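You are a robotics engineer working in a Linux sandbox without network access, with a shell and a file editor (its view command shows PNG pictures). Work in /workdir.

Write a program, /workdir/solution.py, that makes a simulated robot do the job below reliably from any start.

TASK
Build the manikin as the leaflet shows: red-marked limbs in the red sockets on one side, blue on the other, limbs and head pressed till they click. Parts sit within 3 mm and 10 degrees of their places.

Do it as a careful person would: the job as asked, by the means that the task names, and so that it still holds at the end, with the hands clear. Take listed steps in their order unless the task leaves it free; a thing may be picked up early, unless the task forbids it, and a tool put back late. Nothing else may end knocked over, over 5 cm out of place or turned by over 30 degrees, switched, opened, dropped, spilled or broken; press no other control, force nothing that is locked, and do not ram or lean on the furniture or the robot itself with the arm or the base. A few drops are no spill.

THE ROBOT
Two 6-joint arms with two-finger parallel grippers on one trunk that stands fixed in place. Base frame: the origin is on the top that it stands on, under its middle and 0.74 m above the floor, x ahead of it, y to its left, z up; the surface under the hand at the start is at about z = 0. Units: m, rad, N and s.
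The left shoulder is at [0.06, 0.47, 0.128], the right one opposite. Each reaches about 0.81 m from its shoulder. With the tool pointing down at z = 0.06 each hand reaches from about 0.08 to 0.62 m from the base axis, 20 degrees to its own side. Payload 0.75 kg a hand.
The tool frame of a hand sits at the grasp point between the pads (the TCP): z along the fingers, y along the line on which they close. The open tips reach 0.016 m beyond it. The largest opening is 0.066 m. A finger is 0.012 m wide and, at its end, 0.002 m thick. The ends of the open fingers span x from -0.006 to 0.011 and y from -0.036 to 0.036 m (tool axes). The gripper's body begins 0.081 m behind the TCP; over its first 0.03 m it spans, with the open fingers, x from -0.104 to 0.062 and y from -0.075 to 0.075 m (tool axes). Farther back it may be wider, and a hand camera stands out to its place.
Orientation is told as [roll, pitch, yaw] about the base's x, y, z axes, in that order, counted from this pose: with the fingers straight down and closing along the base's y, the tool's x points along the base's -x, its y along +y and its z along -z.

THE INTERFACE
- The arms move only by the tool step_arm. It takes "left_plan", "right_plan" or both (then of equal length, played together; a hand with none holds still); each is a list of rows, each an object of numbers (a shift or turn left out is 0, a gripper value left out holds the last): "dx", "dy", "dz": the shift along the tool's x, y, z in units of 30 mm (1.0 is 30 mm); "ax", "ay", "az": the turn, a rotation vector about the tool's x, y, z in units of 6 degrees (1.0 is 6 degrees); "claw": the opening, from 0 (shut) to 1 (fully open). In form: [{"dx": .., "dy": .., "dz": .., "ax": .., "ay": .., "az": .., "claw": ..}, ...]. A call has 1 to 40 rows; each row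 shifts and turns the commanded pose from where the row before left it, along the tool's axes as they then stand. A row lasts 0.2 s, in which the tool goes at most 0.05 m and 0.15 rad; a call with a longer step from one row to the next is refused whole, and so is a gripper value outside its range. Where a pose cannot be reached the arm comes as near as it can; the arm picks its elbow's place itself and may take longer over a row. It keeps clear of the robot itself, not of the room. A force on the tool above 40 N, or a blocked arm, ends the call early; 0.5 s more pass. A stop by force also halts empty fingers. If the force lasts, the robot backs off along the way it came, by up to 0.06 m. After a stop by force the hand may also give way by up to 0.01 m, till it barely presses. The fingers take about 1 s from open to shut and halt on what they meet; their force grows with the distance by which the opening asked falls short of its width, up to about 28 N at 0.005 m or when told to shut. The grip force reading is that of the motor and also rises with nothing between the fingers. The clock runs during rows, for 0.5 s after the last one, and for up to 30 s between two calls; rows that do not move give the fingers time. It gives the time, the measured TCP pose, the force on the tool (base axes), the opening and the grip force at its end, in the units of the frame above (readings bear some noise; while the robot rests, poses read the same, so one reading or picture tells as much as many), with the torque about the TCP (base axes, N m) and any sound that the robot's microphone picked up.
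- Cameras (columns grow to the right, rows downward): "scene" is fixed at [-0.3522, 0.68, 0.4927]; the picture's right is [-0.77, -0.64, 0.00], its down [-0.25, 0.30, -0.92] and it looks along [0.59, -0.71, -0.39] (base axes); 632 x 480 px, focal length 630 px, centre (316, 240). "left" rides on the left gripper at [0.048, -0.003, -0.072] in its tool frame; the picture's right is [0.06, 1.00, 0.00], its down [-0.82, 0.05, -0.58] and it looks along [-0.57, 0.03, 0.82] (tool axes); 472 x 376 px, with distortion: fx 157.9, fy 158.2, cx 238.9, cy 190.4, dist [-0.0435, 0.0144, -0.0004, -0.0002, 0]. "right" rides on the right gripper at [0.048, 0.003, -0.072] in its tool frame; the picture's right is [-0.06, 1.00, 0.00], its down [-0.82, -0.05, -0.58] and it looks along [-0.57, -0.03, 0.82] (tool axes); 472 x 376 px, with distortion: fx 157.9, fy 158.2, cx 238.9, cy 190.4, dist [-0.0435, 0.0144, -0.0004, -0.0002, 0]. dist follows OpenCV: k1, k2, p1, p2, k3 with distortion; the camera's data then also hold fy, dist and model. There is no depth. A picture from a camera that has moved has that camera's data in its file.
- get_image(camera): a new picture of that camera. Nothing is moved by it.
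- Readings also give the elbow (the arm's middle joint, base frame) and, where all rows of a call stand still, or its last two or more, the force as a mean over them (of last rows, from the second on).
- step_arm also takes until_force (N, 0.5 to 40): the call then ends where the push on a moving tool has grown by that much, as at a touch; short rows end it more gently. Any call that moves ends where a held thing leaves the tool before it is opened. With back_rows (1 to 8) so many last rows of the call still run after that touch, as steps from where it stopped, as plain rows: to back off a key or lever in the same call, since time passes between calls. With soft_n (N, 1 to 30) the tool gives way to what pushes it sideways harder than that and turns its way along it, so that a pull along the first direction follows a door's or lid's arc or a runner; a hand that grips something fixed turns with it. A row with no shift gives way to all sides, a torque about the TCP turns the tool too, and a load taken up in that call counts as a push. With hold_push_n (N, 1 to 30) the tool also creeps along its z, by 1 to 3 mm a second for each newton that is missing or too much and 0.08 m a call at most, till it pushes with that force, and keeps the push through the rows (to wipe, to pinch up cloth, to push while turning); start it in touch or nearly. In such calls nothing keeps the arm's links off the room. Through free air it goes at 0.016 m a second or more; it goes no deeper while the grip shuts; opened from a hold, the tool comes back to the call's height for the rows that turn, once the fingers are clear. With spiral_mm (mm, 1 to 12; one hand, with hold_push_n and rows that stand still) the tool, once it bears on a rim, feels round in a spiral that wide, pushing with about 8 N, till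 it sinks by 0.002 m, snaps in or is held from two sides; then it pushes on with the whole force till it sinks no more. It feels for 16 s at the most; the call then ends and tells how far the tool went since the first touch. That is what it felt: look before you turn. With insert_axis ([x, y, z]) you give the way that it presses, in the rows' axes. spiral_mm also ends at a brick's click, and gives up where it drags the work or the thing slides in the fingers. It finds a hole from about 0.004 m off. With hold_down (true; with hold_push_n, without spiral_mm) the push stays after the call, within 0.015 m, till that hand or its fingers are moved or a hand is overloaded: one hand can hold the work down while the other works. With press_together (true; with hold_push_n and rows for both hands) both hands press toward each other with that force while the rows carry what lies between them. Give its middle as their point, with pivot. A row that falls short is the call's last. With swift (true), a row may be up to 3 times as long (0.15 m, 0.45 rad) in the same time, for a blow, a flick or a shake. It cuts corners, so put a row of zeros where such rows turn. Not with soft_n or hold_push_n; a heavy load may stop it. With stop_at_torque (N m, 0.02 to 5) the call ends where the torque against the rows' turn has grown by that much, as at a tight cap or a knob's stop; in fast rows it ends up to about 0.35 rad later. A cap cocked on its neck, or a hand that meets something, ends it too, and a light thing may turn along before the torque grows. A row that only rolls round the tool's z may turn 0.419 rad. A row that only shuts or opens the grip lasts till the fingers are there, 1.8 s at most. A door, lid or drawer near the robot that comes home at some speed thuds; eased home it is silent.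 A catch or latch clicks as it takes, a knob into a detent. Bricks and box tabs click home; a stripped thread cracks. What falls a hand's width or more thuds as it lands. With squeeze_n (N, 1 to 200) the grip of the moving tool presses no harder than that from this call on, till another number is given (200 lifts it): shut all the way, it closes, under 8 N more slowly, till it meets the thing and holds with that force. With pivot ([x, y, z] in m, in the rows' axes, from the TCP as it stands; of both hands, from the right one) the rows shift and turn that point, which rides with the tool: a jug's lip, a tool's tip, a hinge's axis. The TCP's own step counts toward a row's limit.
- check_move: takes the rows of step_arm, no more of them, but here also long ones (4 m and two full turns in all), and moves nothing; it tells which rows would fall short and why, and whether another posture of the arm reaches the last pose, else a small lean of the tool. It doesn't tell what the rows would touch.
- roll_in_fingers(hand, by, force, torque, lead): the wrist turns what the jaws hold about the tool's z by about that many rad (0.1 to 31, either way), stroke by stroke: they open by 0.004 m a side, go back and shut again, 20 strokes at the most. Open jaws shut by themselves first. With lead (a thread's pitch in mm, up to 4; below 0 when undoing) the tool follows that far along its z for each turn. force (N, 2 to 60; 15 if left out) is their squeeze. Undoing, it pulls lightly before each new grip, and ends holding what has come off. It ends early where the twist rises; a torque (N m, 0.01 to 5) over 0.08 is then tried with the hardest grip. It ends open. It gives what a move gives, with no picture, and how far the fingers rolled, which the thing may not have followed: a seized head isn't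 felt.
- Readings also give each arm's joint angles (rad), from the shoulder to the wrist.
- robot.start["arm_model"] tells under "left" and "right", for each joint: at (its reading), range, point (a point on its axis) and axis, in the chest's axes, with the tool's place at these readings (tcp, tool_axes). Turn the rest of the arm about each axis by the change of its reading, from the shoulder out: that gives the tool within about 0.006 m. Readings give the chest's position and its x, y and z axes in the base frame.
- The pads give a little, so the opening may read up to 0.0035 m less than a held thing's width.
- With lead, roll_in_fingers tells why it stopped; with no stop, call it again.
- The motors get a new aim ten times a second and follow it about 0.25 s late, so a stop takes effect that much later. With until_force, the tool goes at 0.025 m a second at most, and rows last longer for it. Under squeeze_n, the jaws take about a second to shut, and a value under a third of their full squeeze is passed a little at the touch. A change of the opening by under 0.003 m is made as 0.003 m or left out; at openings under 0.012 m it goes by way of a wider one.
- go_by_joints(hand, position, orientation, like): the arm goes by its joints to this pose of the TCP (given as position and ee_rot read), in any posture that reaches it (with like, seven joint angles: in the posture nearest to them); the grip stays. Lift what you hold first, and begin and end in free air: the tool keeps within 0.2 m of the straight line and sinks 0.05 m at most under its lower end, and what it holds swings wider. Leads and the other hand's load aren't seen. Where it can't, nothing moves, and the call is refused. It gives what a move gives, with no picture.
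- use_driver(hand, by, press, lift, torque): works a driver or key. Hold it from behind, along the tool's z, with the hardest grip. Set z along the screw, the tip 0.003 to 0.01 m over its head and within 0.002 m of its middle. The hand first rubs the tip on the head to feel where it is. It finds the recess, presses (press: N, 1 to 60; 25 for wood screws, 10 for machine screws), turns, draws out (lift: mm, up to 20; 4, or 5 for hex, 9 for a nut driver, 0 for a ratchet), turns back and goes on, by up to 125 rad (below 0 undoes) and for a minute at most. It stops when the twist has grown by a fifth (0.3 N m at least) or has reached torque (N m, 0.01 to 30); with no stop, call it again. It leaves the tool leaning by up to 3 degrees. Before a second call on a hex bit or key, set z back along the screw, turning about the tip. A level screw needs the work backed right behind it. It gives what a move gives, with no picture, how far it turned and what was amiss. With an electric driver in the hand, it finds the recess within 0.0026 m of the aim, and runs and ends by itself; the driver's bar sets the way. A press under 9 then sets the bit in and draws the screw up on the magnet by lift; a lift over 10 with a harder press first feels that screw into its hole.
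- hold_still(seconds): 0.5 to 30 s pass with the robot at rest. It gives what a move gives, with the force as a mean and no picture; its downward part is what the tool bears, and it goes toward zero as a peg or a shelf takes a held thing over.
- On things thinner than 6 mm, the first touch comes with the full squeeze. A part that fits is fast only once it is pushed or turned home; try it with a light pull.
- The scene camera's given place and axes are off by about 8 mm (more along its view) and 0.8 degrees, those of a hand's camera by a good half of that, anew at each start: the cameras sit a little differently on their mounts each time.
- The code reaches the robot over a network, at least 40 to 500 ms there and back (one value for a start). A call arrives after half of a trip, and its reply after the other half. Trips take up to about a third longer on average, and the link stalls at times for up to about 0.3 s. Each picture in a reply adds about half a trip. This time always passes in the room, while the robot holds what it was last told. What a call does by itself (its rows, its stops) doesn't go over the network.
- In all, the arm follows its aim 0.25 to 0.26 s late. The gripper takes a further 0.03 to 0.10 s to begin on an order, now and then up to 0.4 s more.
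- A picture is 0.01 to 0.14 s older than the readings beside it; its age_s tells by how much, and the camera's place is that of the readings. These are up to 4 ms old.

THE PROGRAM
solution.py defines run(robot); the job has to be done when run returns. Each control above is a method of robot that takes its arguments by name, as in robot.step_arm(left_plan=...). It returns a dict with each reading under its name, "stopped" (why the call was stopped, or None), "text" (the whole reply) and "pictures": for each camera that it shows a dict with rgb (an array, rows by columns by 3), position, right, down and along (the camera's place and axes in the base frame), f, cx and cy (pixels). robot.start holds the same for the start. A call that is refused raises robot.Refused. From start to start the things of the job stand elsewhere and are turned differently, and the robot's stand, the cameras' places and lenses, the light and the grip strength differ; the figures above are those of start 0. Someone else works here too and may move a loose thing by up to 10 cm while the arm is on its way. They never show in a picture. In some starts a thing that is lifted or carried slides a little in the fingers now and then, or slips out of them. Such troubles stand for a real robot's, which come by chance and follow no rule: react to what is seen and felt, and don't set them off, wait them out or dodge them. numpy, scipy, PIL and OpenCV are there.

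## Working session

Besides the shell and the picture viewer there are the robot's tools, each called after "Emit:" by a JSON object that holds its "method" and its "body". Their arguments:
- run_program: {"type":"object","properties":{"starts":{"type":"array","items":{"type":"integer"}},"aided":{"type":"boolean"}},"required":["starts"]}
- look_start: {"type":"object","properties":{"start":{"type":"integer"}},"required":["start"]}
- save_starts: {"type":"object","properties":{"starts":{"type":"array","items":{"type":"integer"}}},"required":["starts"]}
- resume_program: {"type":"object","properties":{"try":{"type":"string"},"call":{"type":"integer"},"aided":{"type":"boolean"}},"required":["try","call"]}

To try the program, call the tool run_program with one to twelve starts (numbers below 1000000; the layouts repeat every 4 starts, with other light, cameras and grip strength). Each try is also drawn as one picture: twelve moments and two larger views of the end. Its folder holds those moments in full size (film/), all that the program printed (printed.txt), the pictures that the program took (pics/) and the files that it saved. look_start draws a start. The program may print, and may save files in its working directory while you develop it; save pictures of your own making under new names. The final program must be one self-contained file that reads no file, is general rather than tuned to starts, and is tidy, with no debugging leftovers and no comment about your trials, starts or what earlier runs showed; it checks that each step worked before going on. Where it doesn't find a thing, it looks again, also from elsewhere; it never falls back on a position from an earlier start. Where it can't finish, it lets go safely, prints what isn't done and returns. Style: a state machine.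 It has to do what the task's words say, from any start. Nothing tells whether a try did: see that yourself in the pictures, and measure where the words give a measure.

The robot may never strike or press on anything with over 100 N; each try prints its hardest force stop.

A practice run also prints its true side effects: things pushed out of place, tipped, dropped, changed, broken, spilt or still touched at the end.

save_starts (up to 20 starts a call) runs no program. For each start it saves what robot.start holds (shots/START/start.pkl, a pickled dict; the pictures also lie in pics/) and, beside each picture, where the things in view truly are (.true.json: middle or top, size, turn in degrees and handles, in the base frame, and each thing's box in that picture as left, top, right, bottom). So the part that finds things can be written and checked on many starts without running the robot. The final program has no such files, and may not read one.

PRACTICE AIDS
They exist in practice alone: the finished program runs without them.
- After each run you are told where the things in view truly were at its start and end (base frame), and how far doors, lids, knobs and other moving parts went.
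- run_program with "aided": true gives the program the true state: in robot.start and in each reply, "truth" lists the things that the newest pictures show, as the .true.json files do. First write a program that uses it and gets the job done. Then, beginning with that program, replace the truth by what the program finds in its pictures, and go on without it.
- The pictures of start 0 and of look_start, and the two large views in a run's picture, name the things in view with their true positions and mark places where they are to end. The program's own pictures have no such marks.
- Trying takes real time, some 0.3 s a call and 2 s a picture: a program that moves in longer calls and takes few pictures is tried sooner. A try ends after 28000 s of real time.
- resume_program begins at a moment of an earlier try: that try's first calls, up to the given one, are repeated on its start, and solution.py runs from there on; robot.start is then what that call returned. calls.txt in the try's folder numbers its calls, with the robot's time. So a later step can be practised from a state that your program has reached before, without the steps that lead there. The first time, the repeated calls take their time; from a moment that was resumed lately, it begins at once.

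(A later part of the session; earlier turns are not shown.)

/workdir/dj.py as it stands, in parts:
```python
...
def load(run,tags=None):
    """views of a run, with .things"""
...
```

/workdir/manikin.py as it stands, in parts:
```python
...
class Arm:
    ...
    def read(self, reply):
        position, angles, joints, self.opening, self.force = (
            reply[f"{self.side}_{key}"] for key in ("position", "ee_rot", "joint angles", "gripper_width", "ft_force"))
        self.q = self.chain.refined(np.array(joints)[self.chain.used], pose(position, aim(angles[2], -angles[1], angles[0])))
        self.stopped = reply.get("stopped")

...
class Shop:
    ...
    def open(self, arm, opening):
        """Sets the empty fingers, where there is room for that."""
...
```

```bash
cd /workdir && cat src/25_fit.py src/40_grasp.py
```

```text
# ---------------------------------------------------------------- fitting shapes to pictures

# Colour of each material as log(red / green) and log(green / blue), then the spread of each.
COLOURS = {"wood": (0.14, 0.27, 0.11, 0.15), "peg": (0.14, 0.27, 0.11, 0.15), "holder": (0.27, 0.34, 0.15, 0.18),
           "base": (0.29, 0.21, 0.15, 0.14), "metal": (0.01, 0.05, 0.1, 0.1), "paper": (0.08, 0.14, 0.09, 0.12)}
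TABLE_COLOUR = (-0.10, 0.15)
CONTRASTS = np.float32([(1 / 3, 1 / 3, 1 / 3), (1.5, -1.5, 0), (0, 1, -1)]).T     # brightness, red less green, green less blue
VIEW_SPREAD = np.r_[[0.0007] * 3, [0.12 * DEG] * 3]       # how well a camera's pose is known
Fit = namedtuple("Fit", "pose score count")
FITS = 0.15     # the share of an outline that lies on edges if the thing is there


def spread_of(shift, height, lean, turn):
    """A pose's uncertainty, from millimetres sideways and up, and degrees of lean and turn."""
    return np.r_[np.array([shift, shift, height]) / 1000, np.array([lean, lean, turn]) * DEG]


def tints(view):
    """For each pixel its red value, and its log(red / green) and log(green / blue) without the camera's cast."""
    rgb = cv2.GaussianBlur(view.rgb.astype(np.float32), (0, 0), 0.6)
    return rgb[..., 0], *np.moveaxis(-np.diff(np.log(rgb + 10)) - view.rig.cast.astype(np.float32), -1, 0)


def likeness(view, material):
    """For each pixel, from 0 to 1, how much it looks like the material."""
    if material not in view.maps:
        red, a, b = tints(view)
        if material in COLOURS:
            a0, b0, sa, sb = COLOURS[material]
            rich = np.clip(np.minimum((330 - red) / 200, red / 60), 0.3, 1)       # colours pale in glare and in the dark
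            like = np.exp(-0.25 * ((((a - rich * a0) / sa) ** 2 + ((b - rich * b0) / sb) ** 2) / (0.3 + 0.7 * rich) ** 2) ** 2)
        else:
            like = {"red": 2.5 * (a - b - 0.1), "blue": 0.4 - 2 * (a + b), "hole": 0.9 * (4.9 - np.log(red + 10)),
                    "table": (a < -0.04) & (b > 0.04) & (red > 35) & (red < 215)}[material]
        view.maps[material] = np.round(255 * np.clip(like, 0, 1)).astype(np.uint8)
    return view.maps[material] / np.float32(255)


def sample(image, pixels):
    pixels = np.asarray(pixels, np.float32)
    return cv2.remap(image, pixels[..., 0], pixels[..., 1], cv2.INTER_LINEAR, borderMode=cv2.BORDER_REPLICATE)


def visible_outline(view, thing, scene, spacing=2.5):
    """The outline that should show in the view: points and normals in the thing's frame, and solid numbers."""
    pixel = 1 / view.focal[0]
    eye = apply(inv(thing.pose), view.pose[:3, 3])
    pieces = [solid.outline(eye, spacing * pixel) for solid in thing.solids]
    points, normals = (np.vstack(column) for column in zip(*pieces))
    index = np.concatenate([np.full(len(piece[0]), i) for i, piece in enumerate(pieces)])
    keep = view.contains(apply(thing.pose, points)) & (thing.distance(apply(thing.pose, points)) > -0.0004)
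    points, normals, index = points[keep], normals[keep], index[keep]
    materials = np.array([solid.material for solid in thing.solids])[index]
    depth, rays = norm(points - eye), unit(points - eye)
    keep = np.ones(len(points), bool)
    for other in scene + view.fingers + view.other_arm:
        T = inv(other.pose) @ thing.pose
        origin = apply(T, eye)
        beside, within = (unit(rays + k * pixel * normals) @ T[:3, :3].T for k in (1.5, -1.5))
        for i, solid in enumerate(other.solids):
            live = keep & ~((index == i) & (other is thing))
            run = solid.entry(origin, beside[live])
            hidden = np.where(materials[live] == solid.material, np.isfinite(run), run < depth[live] - 0.004)
            keep[live] = ~hidden & (solid.entry(origin, within[live]) > depth[live] - 0.004)
    return points[keep], normals[keep], index[keep]


def find_edges(view, points, normals, materials, reach):
    """Edges along the normal of each outline point: its pixel and normal, their offsets and merits."""
    pixels = view.project(points)
    local = view.project(points + 1e-4 * np.cross(normals, unit(points - view.pose[:3, 3]))) - pixels
    along = unit(local)
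    across = along[:, ::-1] * (1, -1)
    across *= np.sign(((view.project(points + 1e-4 * normals) - pixels) * across).sum(1))[:, None]
    steps = np.arange(-reach - 2, reach + 2.1, 0.5)
    line = pixels[:, None] + steps[:, None] * across[:, None]
    rgb = view.rgb.astype(np.float32)
    strips = [sample(rgb, line + k * along[:, None]) @ CONTRASTS for k in (-1, 0, 1)]
    colour = sum(strips) / 3
    slope = norm(colour[:, 2:] - colour[:, :-2]) / (colour[:, 1:-1, 0] + 25)
    skew = (norm(strips[2] - strips[0]) / (colour[..., 0] + 25))[:, 4:-4]
    like = np.empty(line.shape[:2], np.float32)
    for material in set(materials):
        like[materials == material] = sample(likeness(view, material), line[materials == material])
    before, here, after = slope[:, 2:-4], slope[:, 3:-3], slope[:, 4:-2]
    inside, outside = np.maximum(like[:, :-8], like[:, 2:-6]), like[:, 8:]
    merit = ((here >= before) & (here > after)) * here / (here + 0.08) * np.clip(inside - 0.7 * outside, 0, 1)
    merit /= 1 + (1.5 * skew / (here + 1e-6)) ** 2
    merit *= 0.6 / (merit.max(1, keepdims=True) + 0.1)      # a faint edge counts if it has no rival
    offsets = steps[4:-4] + 0.25 * np.clip((after - before) / np.maximum(2 * here - before - after, 1e-6), -1, 1)
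    return pixels, across, offsets, merit


def pick_edges(offsets, merit, moved, width):
    """The likeliest edge of each line once the outline has moved: its distance and weight."""
    distance = offsets - moved[:, None]
    vote = merit * np.exp(-0.5 * (distance / width) ** 2)
    rows, best = np.arange(len(vote)), vote.argmax(1)
    return distance[rows, best], vote[rows, best]


def outline_lines(view, thing, scene, reach):
    """For the thing's outline in a view: how each point moves with the thing, and the edges across it."""
    points, normals, index = visible_outline(view, thing, scene)
    if len(points) < 4:
        return None
    points, normals = apply(thing.pose, points), normals @ thing.pose[:3, :3].T
    materials = np.array([solid.material for solid in thing.solids])[index]
    pixels, across, offsets, merit = find_edges(view, points, normals, materials, reach)
    slope = np.stack([((view.project(points + 1e-6 * e) - pixels) * across).sum(1) * 1e6 for e in np.eye(3)], 1)
    return points, slope, offsets, merit


def fit(guesses, views, scene, widths=(3, 1.5, 1, 0.8), focus=None):
    """Lays the outlines of things on their edges, while each view may give a little.

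    A guess is a thing, the spread of its pose, and the point (in its frame) about which it may turn.
    The outline near the focus counts most.
    Gives for each its new pose, the share of its outline that lies on edges, and that outline's number of points.
    """
    things, views = [guess[0].at(guess[0].pose) for guess in guesses], [copy(view) for view in views]
    spread = np.concatenate([guess[1] for guess in guesses] + [VIEW_SPREAD] * len(views))
    drift = np.zeros(len(spread))
    for turn, width in enumerate(widths):
        reach, columns = int(3 * width + 7) if turn == 0 else 6, []
        pivots = [apply(thing.pose, guess[2]) for thing, guess in zip(things, guesses)]
        for i, (k, view) in product(range(len(things)), enumerate(views, len(things))):
            shown = [thing.at(view.then.get(thing.name, pose()) @ thing.pose) for thing in things]
            lines = outline_lines(view, shown[i], scene + shown, reach)
            if lines:
                points, slope = lines[:2]
                J = np.zeros((len(points), len(spread)))
                J[:, 6 * i:6 * i + 6] = np.c_[slope, np.cross(points - pivots[i], slope)]
                J[:, 6 * k:6 * k + 6] = -np.c_[slope, np.cross(points - view.pose[:3, 3], slope)]
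                stress = np.ones(len(J)) if focus is None else 0.5 + 3 * np.exp(-(norm(points - focus) / 0.016) ** 2)
                columns.append((J, *lines[2:], stress, np.full(len(J), i)))
        if not columns:
            return [Fit(guess[0].pose, 0.0, 0) for guess in guesses]
        J, offsets, merit, stress, owner = (np.concatenate(column) for column in zip(*columns))
        step = np.zeros(len(spread))
        if turn == 0:
            for i in set(owner):
                own = slice(6 * i, 6 * i + 6)
                step[own] = best_guess(J[owner == i, own], merit[owner == i], spread[own], reach)
            width = width / 1.5
        for _ in range(5):
            distance, weight = pick_edges(offsets, merit, J @ step, width)
            weight = weight * stress
            step = step + np.linalg.solve((J.T * weight) @ J + np.diag(spread ** -2.0),
                                          J.T @ (weight * distance) - (drift + step) / spread ** 2)
        drift += step
        for body, pivot, change in zip(things + views, pivots + [view.pose[:3, 3] for view in views], step.reshape(-1, 6)):
            body.pose = nudged(pose(pivot), change) @ pose(-pivot) @ body.pose
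    votes = pick_edges(offsets, merit, J @ step, 1.0)[1]
    return [Fit(thing.pose, votes[owner == i].sum() / (np.sum(owner == i) + 5), np.sum(owner == i)) for i, thing in enumerate(things)]


def search(guess, views, scene, wide):
    """Fits one thing from many first poses within a wide spread, and gives the best fit."""
    thing, spread, pivot = guess
    pivot, fits = pose(apply(thing.pose, pivot)), []
    for step in [np.zeros(6)] + [sign * 1.3 * axis for axis in np.diag(wide)[wide > spread] for sign in (1, -1)]:
        start = thing.at(nudged(pivot, step) @ inv(pivot) @ thing.pose)
        fits.append(fit([(start, *guess[1:])], views, scene, (3, 2, 1))[0])
    return max(fits, key=lambda found: found.score - 0.004 * np.sum((gap(found.pose @ inv(thing.pose) @ pivot, pivot) / wide) ** 2))


def find_swung(guess, views, scene, tool):
    """The best fit of a held thing that may have swung any way about the line between the pads."""
    thing, _, pivot = guess
    pads = tool @ pose((0.004, 0, 0.009))
    poses = [pads @ pose(rotation=rot((0, angle, 0))) @ inv(pads) @ thing.pose for angle in np.arange(10, 360, 10) * DEG]
    return max((fit([(thing.at(where), spread_of(2, 2, 5, 5), pivot)], views, scene, (3, 2, 1))[0] for where in poses),
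               key=lambda found: found.score)


def best_guess(J, merit, spread, reach):
    """Of many random steps within the spread, the one that puts most of the outline near edges."""
    some = slice(None, None, max(1, len(J) // 400))
    steps = np.random.default_rng(0).normal(size=(1500, 6)) * np.linspace(0, 1.3, 1500)[:, None]
    places = np.arange(merit.shape[1])
    votes = (merit[some, :, None] * np.exp(-0.5 * ((places[:, None] - places) / 3) ** 2)).max(1)
    columns = np.round(2 * ((steps * spread) @ J[some].T + reach)).astype(int) + 1
    gains = np.pad(votes, ((0, 0), (1, 1)))[np.arange(len(votes)), np.clip(columns, 0, len(places) + 1)].mean(1)
    return steps[np.argmax(gains - 0.002 * (steps ** 2).sum(1))] * spread


# ---------------------------------------------------------------- choosing a grasp

SLACK = 0.005       # how much wider than a part the fingers leave it
BACK = pose((0, 0, -0.045))

# Ways to hold a part, in millimetres and degrees: a point between the pads, the part's width there, how far up the pads
# that point lies, the fingers' headings and tilts about an axis of the part, and what clearance it is worth to avoid them.
Hold = namedtuple("Hold", "point width depth headings tilts cost axis", defaults=(0, UP))
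Way = namedtuple("Way", "merit clearance postures")


class Grasp(namedtuple("Grasp", "tool width cost clearance final", defaults=(0.0, AMPLE, False))):
    """The tool's pose in the part's frame and the width between the pads; a final grasp places the part with that clearance."""

    @property
    def opening(self):
        """How wide the fingers come at the part."""
        return self.width + (0.018 if self.final else 0.011)


class Part:
    """How a part is taken and where it goes, in millimetres and degrees."""

    def __init__(self, name, host, place, rise, holds, spares, push, firm=16, give=9, entry=8, clicks=False, holder=None):
        self.name = name
        self.host, self.place = host, pose(np.array(place) / 1000)      # the place is in the host's frame
        self.rise = rise / 1000         # how far above its place it is just free
        self.holds = holds              # by these it is put in its place
        self.spares = spares            # by these it is only picked up or passed on
        self.spot = np.array(push[0]) / 1000        # where it is pushed
        self.over, self.tilts = push[1:]            # how far the fingers reach over that spot, and their tilts
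        self.firm = firm                # how many newtons it can be pressed with while it is held
        self.give = give / 1000         # how far the arm may be held back before the part counts as blocked
        self.entry = entry / 1000       # how deep it has to go to be surely in
        self.clicks, self.holder = clicks, holder
        self.turns = [flat_pose(0, 0, 0, a * DEG) for a in (range(0, 360, 15) if name in ROUND else [0])]

    @lru_cache
    def grasps(self, spare):
        """The grasps at which only the pads touch the part."""
        room, grasps = Room(None, [Thing(self.name, SHAPES[self.name], pose(UP))]), []
        for point, width, depth, headings, tilts, cost, axis in self.spares if spare else self.holds:
            for heading, tilt in product(headings, tilts):
                R = towards(axis) @ aim(heading * DEG, tilt * DEG)
                grasp = Grasp(pose((point - R @ (4, 0, depth)) / 1000, R), width / 1000, cost / 1000, final=not spare)
                holding, around, tool = room.having(grasp.width + 0.003), room.having(grasp.opening), pose(UP) @ grasp.tool
                if holding.hand_clearance(tool) > 0 and around.hand_clearance(tool @ BACK) > 0.003:
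                    grasps.append(grasp)
        return grasps

    def pushes(self):
        """Tool poses, in the part's frame, at which the underside of the shut fingers lies on it."""
        for heading, tilt in product(AROUND, self.tilts):
            R = aim(heading * DEG, tilt * DEG)
            yield pose(self.spot - R @ (10 + 0.19 * self.over, 0, 16 - self.over) / 1000, R)


def limb_holds(name, places):
    """Holds all round a limb, each given by a segment, the share of its length, the width there and a cost."""
    joints = JOINTS[name]
    return [Hold(joints[i] + share * (joints[i + 1] - joints[i]), width, 11, range(0, 360, 12), (-115, -90, -65, 65, 90, 115),
                 cost, joints[i + 1] - joints[i]) for i, share, width, cost in places]


def body_holds(hold, height=None):
    """A hold from all sides in its plane, and one by the top and the bottom."""
    tilts = range(-180, 180, 15)
    holds = [hold._replace(tilts=tilts)]
    return holds + [Hold((0, 0, height / 2), height, 8, (90, 270), tilts, axis=(1, 0, 0))] if height else holds


def askew_hold(hold, angle, width):
    """A hold of an oval part that is turned to either side, for where the fingers have no room otherwise."""
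    return hold._replace(width=width, headings=(-angle, angle, 180 - angle, 180 + angle), tilts=range(-75, 76, 15), cost=angle / 8)


AROUND = range(0, 360, 10)
ALONG_LEG = (0, 0.25, 16, 3), (0, 0.6, 20, 0), (1, 0, 18, 2), (1, 0.68, 25, 0), (1, 1, 22, 3)
ALONG_ARM = (0, 0, 19, 2), (0, 0.55, 16, 0), (1, 0.4, 15, 0), (2, 0.45, 14, 2)
# No leg is held with the rod between the fingers; across its bend the pads would swing the blue leg round.
RED_KNEE = Hold(JOINTS["red leg"][1], 18, 10, range(-110, 131, 10), (52, 60, 68, 76))
BLUE_KNEE = Hold(JOINTS["blue leg"][1], 18, 9, [*range(74, 135, 10), *range(254, 305, 10)], (45, 52, 60, 68), axis=(-15, 7, 113))
PELVIS = Hold((0, 0, 15), 39, 7, (0, 180), range(42, 62, 3))
WAIST = Hold((0, 0, 11), 34, 9, [0], (35, 42, 50))
CHEST = Hold((0, 0, 38), 42, 6, (0, 180), range(15, 65, 2))
NECK = Hold((0, 0, 10), 20, 10, [0], (20, 28, 36))
HEAD = Hold((0, 0, 23), 33, 7, [0], (20, 30, 40, 50))
LEVEL = dict(tilts=(60, 70, 80), cost=5)
PARTS = {part.name: part for part in (      # in the order of the leaflet
    Part("red leg", "stand", (-19.4, -4.5, 19.5), 12, [RED_KNEE], limb_holds("red leg", ALONG_LEG),
         ((0.7, 3.5, 138.7), 7, [79]), firm=22, clicks=True, holder="red holder"),
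    Part("blue leg", "stand", (34.1, -12.6, 19.5), 12, [BLUE_KNEE, BLUE_KNEE._replace(headings=range(0, 301, 10), cost=4)],
         limb_holds("blue leg", ALONG_LEG), ((-15.7, 12.9, 139.2), 7, [79]), firm=22, clicks=True, holder="blue holder"),
    Part("pelvis", "stand", (0, 0, 160.5), 136.5, [PELVIS],
         body_holds(PELVIS, 32) + [askew_hold(PELVIS, 25, 42.5), askew_hold(PELVIS, 45, 49)], ((14, 0, 32), 0, (40, 60))),
    Part("waist", "stand", (0, 0, 193), 104, [WAIST, WAIST._replace(**LEVEL)], body_holds(WAIST, 18), ((11, 0, 18), 0, (40, 60))),
    Part("chest", "stand", (0, 0, 211), 86, [CHEST],
         body_holds(CHEST, 58) + [askew_hold(CHEST, 25, 46)], ((11, 0, 57), 0, (40, 60))),
    Part("neck", "stand", (0, 0, 269), 28, [NECK, NECK._replace(**LEVEL)], body_holds(NECK, 15), ((8, 0, 15), 0, (40, 60))),
    Part("head", "stand", (0, 0, 284), 13, [HEAD, HEAD._replace(**LEVEL)], body_holds(HEAD),
         ((0, 0, 40), 12, [79]), firm=4, entry=3.5, clicks=True),
    Part("blue arm", "chest", (33.1, 0, 43), 14.5, [Hold((8.5, -1.7, 11), 19, 9, range(160, 201, 5), range(20, 71, 10))],
         limb_holds("blue arm", ALONG_ARM), ((8.5, -1.7, 19.1), 7, [79]), firm=10, give=6, clicks=True, holder="blue holder"),
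    Part("red arm", "chest", (-33.1, 0, 43), 14.5, [Hold((-2, -0.8, 11), 19, 9, range(-15, 16, 5), range(70, 101, 5))],
         limb_holds("red arm", ALONG_ARM), ((-2, -0.8, 19.3), 7, [79]), give=6, clicks=True, holder="red holder"))}
STOWED = {"red leg": pose((0.045, 0, 0.02)), "blue leg": pose((-0.045, 0, 0.02), rot((0, -0.04, 0))),       # in their holders
          "red arm": pose((-0.04, 0, 0.105), rot((0, -0.02, 0))), "blue arm": pose((0.04, 0, 0.105), rot((0, 0.02, 0)))}
FOREARM = [pose((-0.0545, 0, 0.049), aim(0, tilt * DEG)) @ pose((-0.004, 0, -0.008)) for tilt in range(50, 131, 20)]
FOREARM_WIDTH = 0.0145
NO_WAY = Way(-1.0, -1.0, None)


def clear_way(stops, grasp, enough=-1.0, tightest=0.0):
    """The better way through (room, tool pose) stops, if none is too tight and its merit is enough.

    The merit is the least clearance, less the grasp's cost and something for joints near a limit or a dead point.
    """
    best, rig, options = NO_WAY, stops[0][0].rig, []
    for _, tool in stops:
        options.append(rig.postures(tool))
        if not options[-1]:
            return NO_WAY
    for q in sorted(options[0], key=lambda q: abs(q[3])):
        way = [q]
        for choices in options[1:]:
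            way.append(min(choices, key=lambda q: np.abs(q - way[-1]).max()))
        way = np.array(way)
        bend, leeway = np.abs(way[:, 4]).min(), np.minimum(way - rig.limits[:, 0], rig.limits[:, 1] - way).min()
        if bend < 0.15 or np.abs(np.diff(way, axis=0)).max() > 0.8:
            continue
        cost = grasp.cost + 0.0002 * abs(q[3]) + np.maximum((0.7 - bend, 0.2 - leeway, 1 - way[:, 2].min()), 0) @ (0.003, 0.02, 0.008)
        least, needed = grasp.clearance, max(tightest, enough + cost, best.merit + cost)
        for (room, _), q in zip(stops, way):
            least = min(least, room.clearance(q)) if least > needed else least
        if least > needed:
            best = Way(least - cost, least, way)
    return best


def best_way(options, enough=-1.0, tightest=0.0):
    """Of several (label, stops, grasp), the label and the way with the most merit."""
    best = None, NO_WAY
    for label, stops, grasp in options:
        way = clear_way(stops, grasp, max(enough, best[1].merit), tightest)
        best = (label, way) if way.merit > best[1].merit else best
    return best


def beside(held, grasps, margin):
    """Those of the grasps by which a hand can take the part from the other hand, and that one can then draw back."""
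    giver = pose(UP) @ held.tool
    room = Room(None, hand_things(giver, held.width + SLACK) + [Thing("camera", HAND_CAMERA, giver, 0.012)])
    for grasp in grasps:
        holding, around, tool = room.having(grasp.width), room.having(grasp.opening), pose(UP) @ grasp.tool
        stops = (holding, tool), (around, tool), (around, tool @ BACK), (holding, shifted(tool, 0.03 * giver[:3, 2]))
        if all(space.hand_clearance(where) > margin for space, where in stops):
            yield grasp


def picking(room, where, grasp, lift):
    """Stops of taking a part, in a room without that part."""
    around, holding, tool = room.having(grasp.opening), room.having(grasp.width), where @ grasp.tool
    return [(around, between(tool, tool @ BACK, share)) for share in (1, 0.5, 0)] + [(holding, shifted(tool, UP * lift))]


def placing(room, tool, width, rise):
    """Stops of lowering a part to its place and leaving it, in a room without that part."""
    around, holding = room.having(width + SLACK), room.having(width)
    return ([(holding, shifted(tool, UP * height)) for height in np.linspace(rise + 0.015, 0.005, int(rise / 0.03) + 2)]
            + [(around, between(tool, tool @ BACK, share)) for share in (0, 0.5, 1)])
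```

```bash
cd /workdir && cat dj.py ck.py ho.py modes.py stub.py build.py; cat src/30_arm.py
```

```text
# dev wrapper round Job: logs, truth, checkpoints
from dv import *
import manikin as M, traceback
class Log:
    """robot proxy that counts calls and logs"""
    def __init__(s,robot,start=None,n=0):
        s._r=robot; s.start=start or robot.start; s.n=n; s.Refused=robot.Refused; s.truth={}; s.limit=n+5000; s.last=s.start
    def __getattr__(s,k):
        f=getattr(s._r,k)
        def g(**kw):
            s.n+=1
            if s.n>s.limit: raise RuntimeError('call limit')
            r=f(**kw)
            for t in r.get('truth') or []:
                n=NAMES.get(t['name'],t['name'])
                if n=='limb holder': n='red holder' if t['centre'][1]>.03 else 'blue holder'
                o=s.truth.get(n); s.truth[n]=t
                if o and n!=getattr(s,'busy',None) and (norm(np.subtract(o['centre'],t['centre']))>.004 or abs(o['tilt']-t['tilt'])>6): print('!!MOVED #%d'%s.n,n,o['centre'],o['yaw'],o['tilt'],'->',t['centre'],t['yaw'],t['tilt'])
            if k!='get_image':
                s.last=r; x=[y for y in news(r) if not y.startswith('stops so far')]; o={a:b for a,b in kw.items() if not a.endswith('_plan') and a!='insert_axis'}
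                sd='left' if 'left_plan' in kw else 'right'
                if x or o: print('      #%d t%.0f'%(s.n,r['time']),sd[0],o or '','F',r[sd+'_ft_force'],'w',r[sd+'_gripper_width'],*[y.replace('; the commanded pose is now the measured one','*') for y in x])
            return r
        return g
def f1(x): return np.array2string(np.asarray(x),precision=1,suppress_small=True,separator=' ').replace('  ',' ').replace('[ ','[')
M.Way.__new__.__defaults__=(None,)
SKIP=('lost','views','arms','things','arm','R','first','state','log','sounds','t0')
FITS_=[None]
_fit=M.fit
def fit_(*a,**k):
    FITS_[0]=_fit(*a,**k); return FITS_[0]
M.fit=fit_
class DJob(Job):
    def __init__(s,robot,resume=None):
        sys.stdout=open('out.txt','w',buffering=1); s.state=''; s.first='begin'; s.log=open('log.pkl','wb')
        if resume:
            ck=pickle.load(open(f'/workdir/runs/{resume[0]}/ck/{resume[1]}.pkl','rb')); s.R=Log(robot,ck['start'],ck['n'])
        else: s.R=Log(robot)
        super().__init__(s.R)
        if resume:
            for a,d in zip(s.arms,ck['arms']): a.rig.correct(d['errors']); a.rig.cast=d['cast']; a.read(ck.get('reply') or d['reply']); a.rest=d.get('rest',a.q); a.sent=d.get('sent'); a.load=d['load'] and s.things[d['load'][0]].at(d['load'][1])
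            s.things={n:(s.things.get(n) or UNKNOWN).at(T) for n,T in ck['things'].items()}; s.__dict__.update(ck['misc']); s.sounds+=ck['sounds']; s.R.truth=ck['truth']; s.R.last=ck.get('reply')
            if ck['arm'] is not None: s.arm=s.arms[ck['arm']]
            s.first=ck['state']
        pickle.dump(s.R.start,s.log)
    def save(s,state):
        os.makedirs('ck',exist_ok=True); st=dict(s.R.start); st['pictures']={k:{a:b for a,b in v.items() if a!='rgb'} for k,v in st['pictures'].items()}
        pickle.dump(dict(start=st,n=s.R.n,state=state,arm=s.arms.index(s.arm) if s.arm else None,sounds=s.sounds,reply={k:v for k,v in s.R.last.items() if k not in('pictures','arm_model')},truth=s.R.truth,
          arms=[dict(errors=a.rig.errors,cast=a.rig.cast,rest=a.rest,sent=a.sent,load=a.load and (a.load.name,a.load.pose)) for a in s.arms],
          things={n:t.pose for n,t in s.things.items()},misc={k:v for k,v in s.__dict__.items() if k not in SKIP}),open(f'ck/{s.R.n}.pkl','wb'))
    def look(s,arm):
        v=super().look(arm); o=s.other(arm); v.tag='%d'%s.R.n
        pickle.dump(dict(tag=v.tag,state=s.state,name=s.name or '',side=arm.side,rgb=v.rgb,q=v.q,opening=v.opening,focal=v.focal,centre=v.centre,dist=v.dist,other=(o.q,o.opening),tools={a.side:T for a,T in v.tools.items()},truth=dict(s.R.truth),scene={t.name:t.pose for t in s.scene()}),s.log); s.log.flush()
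        return v
    def noted(s,views):
        pickle.dump(dict(tags=[v.tag for v in views],then=[v.then for v in views],scene={t.name:t.pose for t in s.scene()},errors=[a.rig.errors for a in s.arms],casts=[a.rig.cast for a in s.arms]),s.log); s.log.flush()
    def tru(s,name,T):
        t=s.R.truth.get(name)
        if not t or name not in SHAPES: return ''
        P=np.vstack([x.vertices for x in SHAPES[name]]); c=apply(T,(P.min(0)+P.max(0))/2)
        return 'vs truth %s yaw %.0f tilt %.1f/%d'%(f1(1000*(c-t['centre'])),wrap(bearing(T[:3,0])-t['yaw']*DEG)/DEG,tilt_of(T)/DEG,t['tilt'])
    def refit(s,views,spreads,*a,**k):
        T={t.name:t.pose for t in s.scene()}; r=super().refit(views,spreads,*a,**k); s.noted(views)
        for n,f in zip(spreads,FITS_[0]): print('   fit',n,','.join(v.tag for v in views),'%.2f/%d'%f[1:],f1(mm(gap(f.pose,T[n]))),s.tru(n,f.pose))
        return r
    def locate(s,views):
        r=super().locate(views); s.noted(views)
        for n in s.standing(): print('   found',n,s.tru(n,s.things[n].pose))
        return r
    def locate_fallen(s,name,views):
        r=super().locate_fallen(name,views); s.noted(views); print('   fallen',name,r,len(views),f1(1000*s.things[name].pose[:3,3]),s.tru(name,s.things[name].pose)); return r
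    def square(s):
        r=super().square(); T=s.R.truth
        if T: print('   askew %.1f beyond %.1f'%(bearing((inv(s.place_of("chest"))@s.things["chest"].pose)[:3,0])/DEG,s.beyond/DEG),[(T[k]['centre'][:2],T[k]['yaw']) for k in('stand','chest','red arm','blue arm')])
        return r
    def rising(s,*a):
        r=super().rising(*a); print('   rising',a[0].name,'%.2f'%r); return r
    def recover(s,e):
        print('TROUBLE #%d'%s.R.n,s.state,s.name,e)
        for a in s.arms: s.look(a)
        s.R.get_image(camera='scene'); print('  truth',s.R.truth.get(s.name))
        return super().recover(e) if s.setbacks<s.patience else None
    def play(s,state=None,until=None,patience=0):
        state=getattr(s,state or s.first); t0=time.time(); s.patience=patience; SKIP_=SKIP
        while state:
            s.R.busy=next((x.load.name for x in s.arms if x.load),None) or (s.name if state.__name__ in('take','take_over','check','push','regrasp') else None)
            s.state=state.__name__; s.save(s.state); a=s.arm; x=''
            if a and a.load and s.state in('insert','press','release'): x='off '+f1(mm(gap(inv(s.place_of(s.name)@s.turn)@a.tool@a.load.pose,pose())))
            if s.state=='reach': G=s.grasp.tool; x='%s %s h%.0f t%.0f m%.1f q%s'%(a.side,'final' if s.grasp.final else 'spare %s'%f1(1000*G[:3,3]),bearing(-G[:3,0]+G[:3,2])/DEG,np.arccos(min(1,-G[2,2]))/DEG,s.way.merit*1e3,f1(s.way.postures[0]))
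            print('#%d'%s.R.n,s.state,s.name or '','t%.0f real%.0f'%(s.R.last['time'],time.time()-t0),'w%.1f'%(a.opening*1e3) if a else '',x)
            if until and until(s): break
            try: state=state()
            except Slip as e: (s.arm,s.lost),state=e.args,s.free
            except Trouble as e: state=s.recover(e)
            except Exception: print('CRASH',traceback.format_exc()); break
        print('END',s.built,s.faults)
_settle=Arm.settle
def settle(a,T,*x,**k):
    n=a.link.robot.n; r=_settle(a,T,*x,**k); print('    settle',a.link.robot.n-n,f1(mm(gap(a.tool,T)))); return r
Arm.settle=settle
_move=dj_move=Arm.move
def move(a,T,*x,**k):
    r=_move(a,T,*x,**k); e=mm(gap(a.tool,T))
    if sys._getframe(1).f_code.co_name!='settle': print('    move #%d'%a.link.robot.n,a.side[0],f1(e),'F',f1(a.force),'w%.1f'%(a.opening*1e3),'' if r else 'FAILED')
    return r
Arm.move=move
_lean=dj_lean=Arm.lean
def lean(a,q,p,f):
    r=_lean(a,q,p,f); print('    lean #%d'%a.link.robot.n,f,f1(mm(gap(a.tool,a.rig.tool(q)))),'F',f1(a.force),'w%.1f'%(a.opening*1e3)); return r
Arm.lean=lean
def load(run,tags=None):
    """views of a run, with .things"""
    f=open(f'/workdir/runs/{run}/log.pkl','rb'); start=pickle.load(f); L={}; rigs={k:Rig(start,k) for k in SIDES}
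    while True:
        try: e=pickle.load(f)
        except Exception: break
        if 'tag' in e:
            if tags is None or int(e['tag']) in tags: L[e['tag']]=e
        else:
            for t,th in zip(e['tags'],e.get('then') or [{}]*99):
                if t in L: L[t]['scene']={n:th.get(n,pose())@T for n,T in e['scene'].items()}
            for k,er,c in zip(SIDES,e['errors'],e['casts']): rigs[k].correct(er); rigs[k].cast=c
    V={}
    for e in L.values():
        rig=rigs[e['side']]; T=rig.chain.forward(e['q'])[0]@rig.told_mount
        v=View(dict(rgb=e['rgb'],f=e['focal'][0],fy=e['focal'][1],cx=e['centre'][0]+.5,cy=e['centre'][1]+.5,dist=e['dist'],position=T[:3,3],right=T[:3,0],down=T[:3,1],along=T[:3,2]),rig,e['q'],e['opening'])
        v.tag=e['tag']; v.e=e; v.other_arm=arm_things(rigs['left' if e['side']=='right' else 'right'],*e['other'])
        v.things={n:Thing(n,SHAPES[n],T) for n,T in e['scene'].items() if n in SHAPES}; V[int(v.tag)]=v
    return V
def show(run,tags=None,cols=4,k=1,lines=True,pick=None):
    from mod import tile
    V=load(run,tags); ims=[]
    for t,v in V.items():
        if (pick and not pick(v.e)): continue
        im=cv2.resize(v.rgb[...,::-1],None,fx=k,fy=k,interpolation=cv2.INTER_CUBIC); th=list(v.things.values())
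        for x in th if lines else []:
            p,_,_=visible_outline(v,x,th,4/k)
            for a in v.project(apply(x.pose,p)): cv2.circle(im,tuple(int(round(b)) for b in (a+.5)*k-.5),0 if k<2 else 1,(255,0,255),-1)
        im=np.ascontiguousarray(im[::-1,::-1]); cv2.putText(im,'%d %s %s %s'%(t,v.e['side'][0],v.e['state'],v.e['name']),(2,14),0,.5,(0,255,255),1); ims.append(im)
    tile(ims,cols)
from dj import *
def job(run,call):
    ck=pickle.load(open(f'/workdir/runs/{run}/ck/{call}.pkl','rb'))
    class R: start=ck['start']; Refused=Exception
    o=sys.stdout; cwd=os.getcwd(); os.chdir('/tmp'); j=DJob(R,(run,call)); os.chdir(cwd); sys.stdout=o; return j
from ck import *
import re,glob
res={}
part=int(sys.argv[1])
for f in sorted(glob.glob('runs/059*/out.txt'))[part::2]:
    run=f.split('/')[1]; B=re.split(r'\n(?=#\d+ )',open(f).read())
    for b,c in zip(B,B[1:]):
        if ' take_over ' not in c.split('\n')[0]: continue
        name,t1,t2=re.findall(r'fit (\D+) (\d+),(\d+) ',b)[-1]; t1,t2=int(t1),int(t2); n=int(b.split()[0][1:])
        try: j=job(run,n); V=load(run,range(n,t2+1)); ck2=pickle.load(open(f'runs/{run}/ck/{c.split()[0][1:]}.pkl','rb'))
        except Exception as e: print(run,repr(e),file=sys.stderr); raise
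        giver=j.hands()[name]; taker=j.other(giver); P0=giver.load.pose.copy()
        for v in V.values(): v.tools={a:v.e['tools'][a.side] for a in j.arms}
        g=[v for v in V.values() if v.e['side']==giver.side][-1]; a,z=V[t1],V[t2]
        giver.q=z.e['other'][0]; taker.q=z.q
        Pv=np.vstack([x.vertices for x in SHAPES[name]]); mid=(Pv.min(0)+Pv.max(0))/2; tr=np.array(z.e['truth'][name]['centre'])
        row={}
        for lab,steps in dict(prior=[],old=[([a],IN_HAND,spread_of(4,4,6,6)),([a,z],IN_HAND,None)],swung=[([a],IN_HAND,SWUNG),([a,z],IN_HAND,None)],both=[([g,a],IN_HAND,SWUNG),([g,a,z],IN_HAND,None)],both2=[([g,a],IN_HAND,SWUNG),([g,g,a,z],IN_HAND,None)]).items():
            giver.load.pose=P0.copy()
            for views,sp,wide in steps: Shop.refit(j,views,{name:sp},wide)
            T=j.thing(name).pose; row[lab]=1000*z.tool[:3,:3].T@(apply(T,mid)-tr); res.setdefault(lab,[]).append(row[lab])
        print(run[2:],n,name,'MISS' if 'TROUBLE' in c else '',*['%s %s'%(k,f1(row[k])) for k in('old','both2')],flush=True)
for k,v in res.items(): print(k,'mean',f1(np.mean(v,0)),'rms %.1f max %.1f'%(np.sqrt((np.array(v)**2).sum(1).mean()),norm(np.array(v)).max()))
# test modes on top of DJob: forced handovers, forced drops
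from dj import *
START=lambda:int(os.getcwd().split('start')[-1])
class Hand(DJob):
    which=('red leg','blue leg','blue arm','red arm')
    def tiers(s,arm):
        t=super().tiers(arm)
        return islice(t,1,None) if s.name in s.which and not s.hands() and not s.tried and sys._getframe(1).f_code.co_name=='choose' else t
class Obl(DJob):
    def tiers(s,arm):
        t=super().tiers(arm)
        if s.part.holder or s.hands() or s.tried or sys._getframe(1).f_code.co_name!='choose': return t
        T=list(t)[-1]; O=[g for g in T if g.cost>.003]
        return iter([O if s.name in('pelvis','chest') else T,T])
class Drop(DJob):
    def plan(s,names):
        s.todo=list(names); s.rng=np.random.default_rng(START()); s.R.limit=6000; M.SETBACKS=25; return s
    def carry(s):
        if s.name not in s.todo: return super().carry()
        s.todo.remove(s.name); arm=s.hands()[s.name]
        if s.rng.random()<.6:
            turn,way=s.way_to_place(Room(arm.rig,s.scene(s.name)),Grasp(inv(arm.load.pose),s.held.width),-.002)
            if way.postures is not None:
                s.park(s.other(arm)); room=s.room(arm); c=room.route(room.porch(arm.q),room.porch(way.postures[0]))
                if c:
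                    path=arm.legs([arm.q,c[0]],.012)+arm.legs(c,.035); arm.follow(path[:int(len(path)*s.rng.uniform(.1,.6))+1])
        print('DROP',s.name,'from',f1(1000*s.thing(s.name).pose[:3,3])); arm.load=None; arm.grip(s.held.width+.015); arm.send([{}]*3); arm.grip(0)
        raise Trouble('dropped')
def go(robot,table):
    m=table.get(START(),None)
    if m is None: DJob(robot).play(patience=5)
    elif m=='obl': Obl(robot).play(patience=6)
    elif m=='hand': Hand(robot).play(patience=5)
    else: Drop(robot).plan(m).play(patience=12)
class Soft(DJob):
    def __init__(s,*a,**k):
        super().__init__(*a,**k)
        for n in('red leg','blue leg'): PARTS[n].firm=4
def legs(robot): Soft(robot).play(patience=3,until=lambda s:len(s.checked)==2)
def sq_exp(robot,run,n):
    s=DJob(robot,(run,n)); s.state='square'; base={k:t.pose for k,t in s.things.items()}; G={}
    tgt=apply(s.things['chest'].pose,np.array([0,0,.118]))
    def ev(label,views):
        for k,T in base.items(): s.things[k].pose=T
        s.refit(views,{"chest":ON_ROD,"stand":ON_TABLE},spread_of(.7,.7,.7,4))
        print('EV',label,'%.1f'%(bearing((inv(s.place_of("chest"))@s.things["chest"].pose)[:3,0])/DEG),s.R.truth['chest']['yaw']-s.R.truth['stand']['yaw'])
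        for k,T in base.items(): s.things[k].pose=T
    for el in((-15,0),(20,35),(55,70)):
        for arm in s.arms:
            s.park(s.other(arm)); G[arm.side,el]=s.spy(arm,tgt,el); ev((arm.side,el),G[arm.side,el])
        ev(('both',el),G['left',el]+G['right',el])
    ev('all',sum(G.values(),[]))
    print('TRUTH',{k:(t['centre'],t['yaw']) for k,t in s.R.truth.items() if k in('stand','chest','red arm','blue arm')})
def slip83(robot):
    st=pickle.load(open('/workdir/shots/83/start.pkl','rb')); now=robot.start
    class R:
        def __getattr__(_,k): return st if k=='start' else getattr(robot,k)
    s=DJob(R()); s.R.last=now
    for a in s.arms: a.read(now); a.rest=a.q
    a=s.arms[0]; s.name='red arm'; s.arm=a
    s.things['stand'].pose=flat_pose(.283,.023,0,-97*DEG); s.things['blue holder'].pose=flat_pose(.263,-.201,0,-115*DEG); s.things['leaflet'].pose=flat_pose(.509,.065,0,-87*DEG)
    for n in list(PARTS)[:-1]: s.things[n].pose=s.place_of(n); s.built.append(n); s.checked.append(n)
    g=min(s.part.grasps(False),key=lambda g:tilt_of(a.tool@inv(g.tool))+abs(wrap(bearing((a.tool@inv(g.tool))[:3,0])+56*DEG))); s.held=s.grasp=g
    s.lost=s.things['red arm'].at(a.tool@inv(g.tool)); old=shifted(s.lost.pose,-UP*.02); s.things['red arm'].pose=old
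    H=old@inv(STOWED['red arm']); s.things['red holder'].pose=flat_pose(*H[:2,3],0,bearing(H[:3,0])); print('holder',H[:3,3],bearing(H[:3,0])/DEG)
    s.stowed=[]; s.upset={'red arm'}; s.play('free',patience=5)
class Slips(DJob):
    """the fingers lose the part at a chosen stage, and shut again beside it"""
    def plan(s,todo):
        s.todo=dict(todo); s.R.limit=5000; return s
    def due(s,stage):
        if s.todo.get(s.name)!=stage: return False
        del s.todo[s.name]; print('FORCED',stage,s.name); return True
    def lose(s,arm,way):
        load,arm.load=arm.load,None; arm.grip(s.held.width+.006); arm.move(shifted(arm.tool,way),.005); arm.load=load
        if not s.part.holder or 'arm' in s.name: arm.grip(0,squeeze_n=4)
        arm.load=None; raise Slip(arm,load.at(arm.tool@load.pose))
    def take(s):
        if not s.due('take'): return super().take()
        if s.close(4): s.lose(s.arm,UP*(.02 if s.part.holder else .035))
        raise Trouble('not met')
    def press(s):
        if not s.due('press'): return super().press()
        s.lose(s.arm,UP*.02 if 'arm' in s.name else UP*0 if s.part.holder else -s.arm.tool[:3,2]*.03)
def slips(robot,table): Slips(robot).plan(table[START()]).play(patience=9)
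def again(robot,run,n,count):
    s=DJob(robot,(run,n)); s.things['unknown']=s.things[s.name].at(s.things['unknown'].pose)
    s.play(patience=9,until=lambda s:len(s.checked)==count)
import sys
a=sys.argv[1] if len(sys.argv)>1 else "go(robot,{})"
open('/workdir/solution.py','w').write("import sys; sys.path.insert(0,'/workdir')\nfrom modes import *\ndef run(robot): "+a+"\n")
import glob,sys
txt=''.join(open(f).read() for f in sorted(glob.glob('/workdir/src/*.py')))
open('/workdir/manikin.py','w').write(txt)
if len(sys.argv)>1: open('/workdir/solution.py','w').write(txt)


# ---------------------------------------------------------------- moving an arm

FULL_OPENING = 0.066
STIFFNESS = np.array([90, 205, 220, 45, 95, 30])        # of each joint, in N m a radian
FRICTION = np.array([0.25, 0.33, 0.42, 0.15, 0.12, 0.22]) * DEG       # how far each joint trails its aim


def step_row(A, B):
    step = inv(A) @ B
    values = np.r_[step[:3, 3] / 0.03, rotvec(step[:3, :3]) / (6 * DEG)]
    return dict(zip(("dx", "dy", "dz", "ax", "ay", "az"), map(float, values)))


def eased(steps):
    """Shares of a way that is so many full steps long, with short steps at both ends."""
    count = int(np.ceil(steps)) + min(3, int(2 * steps))
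    speeds = np.minimum(np.minimum(np.arange(1, count + 1), np.arange(count, 0, -1)), 2.5) if count else np.ones(1)
    return np.cumsum(speeds) / speeds.sum()


class Link:
    """The robot, and all that it has heard."""

    def __init__(self, robot):
        self.robot, self.sounds = robot, []
        self.arms = [Arm(self, side) for side in SIDES]

    def call(self, control, **arguments):
        try:
            return getattr(self.robot, control)(**arguments)
        except self.robot.Refused as refusal:
            raise Trouble(f"the robot refuses: {refusal}")

    def step(self, **arguments):
        reply = self.call("step_arm", **arguments)
        self.sounds += [line for line in reply["text"].splitlines() if line.startswith("heard")]
        for arm in self.arms:       # a resting arm creeps, too
            arm.read(reply)
        for arm in self.arms:
            if arm.load and (arm.opening < 0.006 or f"({arm.side} hand): the held thing left" in reply["text"]):
                lost, arm.load = arm.load, None
                for each in self.arms:
                    each.sent, each.rest = None, each.q
                raise Slip(arm, lost.at(arm.tool @ lost.pose))
        return reply


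class Arm:
    """Moves one arm along paths of joint readings, making up for its sag and friction."""

    def __init__(self, link, side):
        self.link, self.side = link, side
        self.rig = Rig(link.robot.start, side)
        self.chain = self.rig.chain
        self.read(link.robot.start)
        self.rest = self.q          # where it would come to rest without friction
        self.sent = None            # where it was sent, while something may hold it back
        self.load = None            # the thing in the fingers, posed in the tool's frame

    def read(self, reply):
        position, angles, joints, self.opening, self.force = (
            reply[f"{self.side}_{key}"] for key in ("position", "ee_rot", "joint angles", "gripper_width", "ft_force"))
        self.q = self.chain.refined(np.array(joints)[self.chain.used], pose(position, aim(angles[2], -angles[1], angles[0])))
        self.stopped = reply.get("stopped")

    @property
    def goal(self):
        return self.q if self.sent is None else self.sent

    @property
    def tool(self):
        return self.rig.tool(self.q)

    def sag(self, q):
        T, points, axes = self.chain.forward(q)
        levers = np.cross(axes, T[:3, 3] - 0.12 * T[:3, 2] - points)[:, 2]
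        return levers * (0, 0.036, 0.029, 0.09, 0.035, 0)

    def send(self, rows, **options):
        """Plays rows; tells whether all of them were played."""
        reply = self.link.step(**{self.side + "_plan": rows}, **options)
        return not self.stopped and "out of reach" not in reply["text"]

    def follow(self, path, touching=False):
        """Passes one set of joint readings a row; tells whether all the rows were played.

        In free air the next move starts from where the arm has got to; in touch, from where it was sent.
        """
        for first in range(0, len(path), 38):
            before = self.goal
            lag = self.rest - before
            aims = [before + self.sag(before) + lag]
            for q in path[first:first + 38]:
                lag = np.clip(lag + q - before, -FRICTION, FRICTION)
                aims.append(q + self.sag(q) + lag)
                before = q
            poses = [self.chain.forward(q)[0] for q in aims]
            done = self.send([step_row(a, b) for a, b in zip(poses, poses[1:])] + [{}])
            self.sent = before if done and touching else None
            self.rest = self.goal + lag * done
            if not done:
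                return False
        return True

    def line(self, target, step):
        """Joint readings along the straight way to the target, or None."""
        q = self.goal
        start, path = self.rig.tool(q), []
        way = gap(target, start)
        for share in eased(max(norm(way[:3]) / step, norm(way[3:]) / min(0.12, 5 * step))):
            q = self.rig.solve(between(start, target, share), q)
            if q is None:
                return None
            path.append(q)
        return path

    def move(self, target, step=0.01, touching=False):
        path = self.line(target, step)
        return path is not None and self.follow(path, touching)

    def legs(self, corners, step):
        """Joint readings along straight ways from corner to corner, easing in and out of each."""
        path = []
        for start, goal in zip(corners, corners[1:]):
            tools = [self.rig.tool(q) for q in np.linspace(start, goal, 9)]
            ways = np.array([gap(a, b) for a, b in zip(tools, tools[1:])])
            pace = max(8 * norm(ways[:, :3]).max() / step, 8 * norm(ways[:, 3:]).max() / 0.12, np.abs(goal - start).max() / 0.16)
            path += [start + share * (goal - start) for share in eased(pace) if pace]
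        return path

    def settle(self, target, tolerance=0.0007, tries=6):
        """Creeps up on a pose nearby; gives the distance that is left."""
        for turn in range(tries + 1):
            miss = gap(target, self.tool)
            left = max(norm(miss[:3] * (1, 1, 0.6)), 0.05 * norm(miss[3:]))
            if left < tolerance * (1 + 0.1 * turn) or turn == tries or not self.move(target):
                return left

    def lean(self, q, point, force):
        """Aims so far beyond these joint readings that the hand presses straight down on a point with that force."""
        _, points, axes = self.rig.true.forward(q)
        goal = q + np.cross(axes, point - points) @ (-force * UP) / STIFFNESS
        return self.follow(np.linspace(self.goal, goal, int(np.abs(goal - self.goal).max() / 0.04) + 3)[1:], True)

    def grip(self, opening, **options):
        self.send([{"claw": float(np.clip(opening / FULL_OPENING, 0, 1))}, {}], **options)

    def look(self):
        rig, dim = self.rig, self.rig.grey < DIM
        pictures = [self.link.call("get_image", camera=self.side)["pictures"][self.side] for _ in range(5 if dim else 1)]
        return View(brightened(pictures, rig.grey, rig.white) if dim else pictures[0], rig, self.q, self.opening)
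```

```bash
cd /workdir && grep -n "grey\|white" src/20_camera.py && python - <<'E'
import re
s=open('dj.py').read()
s=s.replace("ck=pickle.load(open(f'/workdir/runs/{resume[0]}/ck/{resume[1]}.pkl','rb')); s.R=","ck=pickle.load(open(f'/workdir/runs/{resume[0]}/ck/{resume[1]}.pkl','rb')); ck['start']=pickle.load(open(f'/workdir/runs/{resume[0]}/log.pkl','rb')); s.R=")
open('dj.py','w').write(s)
E
export OMP_NUM_THREADS=1; nproc; free -g; df -h /workdir | tail -1; (timeout 550 python ho.py 0 > /tmp/ho0.txt 2>&1 & timeout 550 python ho.py 1 > /tmp/ho1.txt 2>&1; wait); cat /tmp/ho0.txt /tmp/ho1.txt
```

```text
7:DIM = 50        # a camera whose middle grey is darker than this needs brightening
20:        self.grey, self.white = np.maximum(np.quantile(start["pictures"][side]["rgb"], (0.5, 0.999)), (1, 2))
58:def brightened(pictures, grey, white):
59:    """The mean of a dim camera's pictures, with its middle grey and its white raised to the usual ones."""
60:    power = np.clip(np.log(0.42) / np.log(grey / white), 0.6, 1)
61:    rgb = 230 * (np.mean([picture["rgb"] for picture in pictures], 0) / white) ** power
1
               total        used        free      shared  buff/cache   available
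Mem:               3           0           2           0           1           3
Swap:              0           0           0
/dev/vda        252G  8.1G   74G  10% /
9_start322 774 blue arm MISS old [1.5 0.2 -1.2] both2 [-1.4 0.9 0.2]
9_start322 838 blue arm  old [0.6 0.3 -2.5] both2 [0.4 -0.5 -1.2]
9_start322 865 blue arm  old [-0.6 2.9 -2.3] both2 [-1.3 -0.9 2.2]
9_start374 870 blue arm  old [0.  1.4 -5.2] both2 [0.7 0.4 -1.6]
9_start374 896 blue arm MISS old [-0.8 0.1 -3.9] both2 [0.5 2.2 -0.9]
9_start374 964 blue arm  old [1.2 -0.3 -4.7] both2 [-0.6 1.3 -0.7]
9_start381 683 red arm  old [-0.3 -0.3 -2.7] both2 [-0.9 -0.7 -1.2]
9_start381 707 red arm  old [3. -2.9 -2. ] both2 [2.7 -2.5 -1.9]
prior mean [0.8 0.5 -1. ] rms 3.8 max 6.4
old mean [0.6 0.2 -3.1] rms 3.9 max 5.4
swung mean [0.6 0.1 -3. ] rms 3.8 max 5.0
both mean [0.2 0. -0.9] rms 2.3 max 4.2
both2 mean [0.  0. -0.6] rms 2.3 max 4.1
9_start321 602 red arm  old [2.1 0.3 -2.6] both2 [1.5 0. -1.6]
9_start321 626 red arm  old [-0.6 -3.1 -0.8] both2 [-1. -2.6 0.1]
9_start370 200 blue leg  old [-0.3 -1.3 -1.5] both2 [-0.9 -1.5 2.1]
9_start370 227 blue leg  old [0.5 -0.1 1.4] both2 [0.2 0.3 2.4]
9_start93 840 red arm  old [0.2 1.6 -1.1] both2 [1.9 0.2 -2. ]
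9_start93 868 red arm  old [-1.4 -0.5 -1. ] both2 [-1.4 -0.7 -1.4]
prior mean [-0.3 -0.1 -0.7] rms 3.0 max 3.5
old mean [0.1 -0.5 -0.9] rms 2.4 max 3.3
swung mean [0.2 -0.5 -1.2] rms 2.7 max 3.5
both mean [0. -0.8 -0.2] rms 2.5 max 3.0
both2 mean [0. -0.7 -0.1] rms 2.5 max 2.8
```

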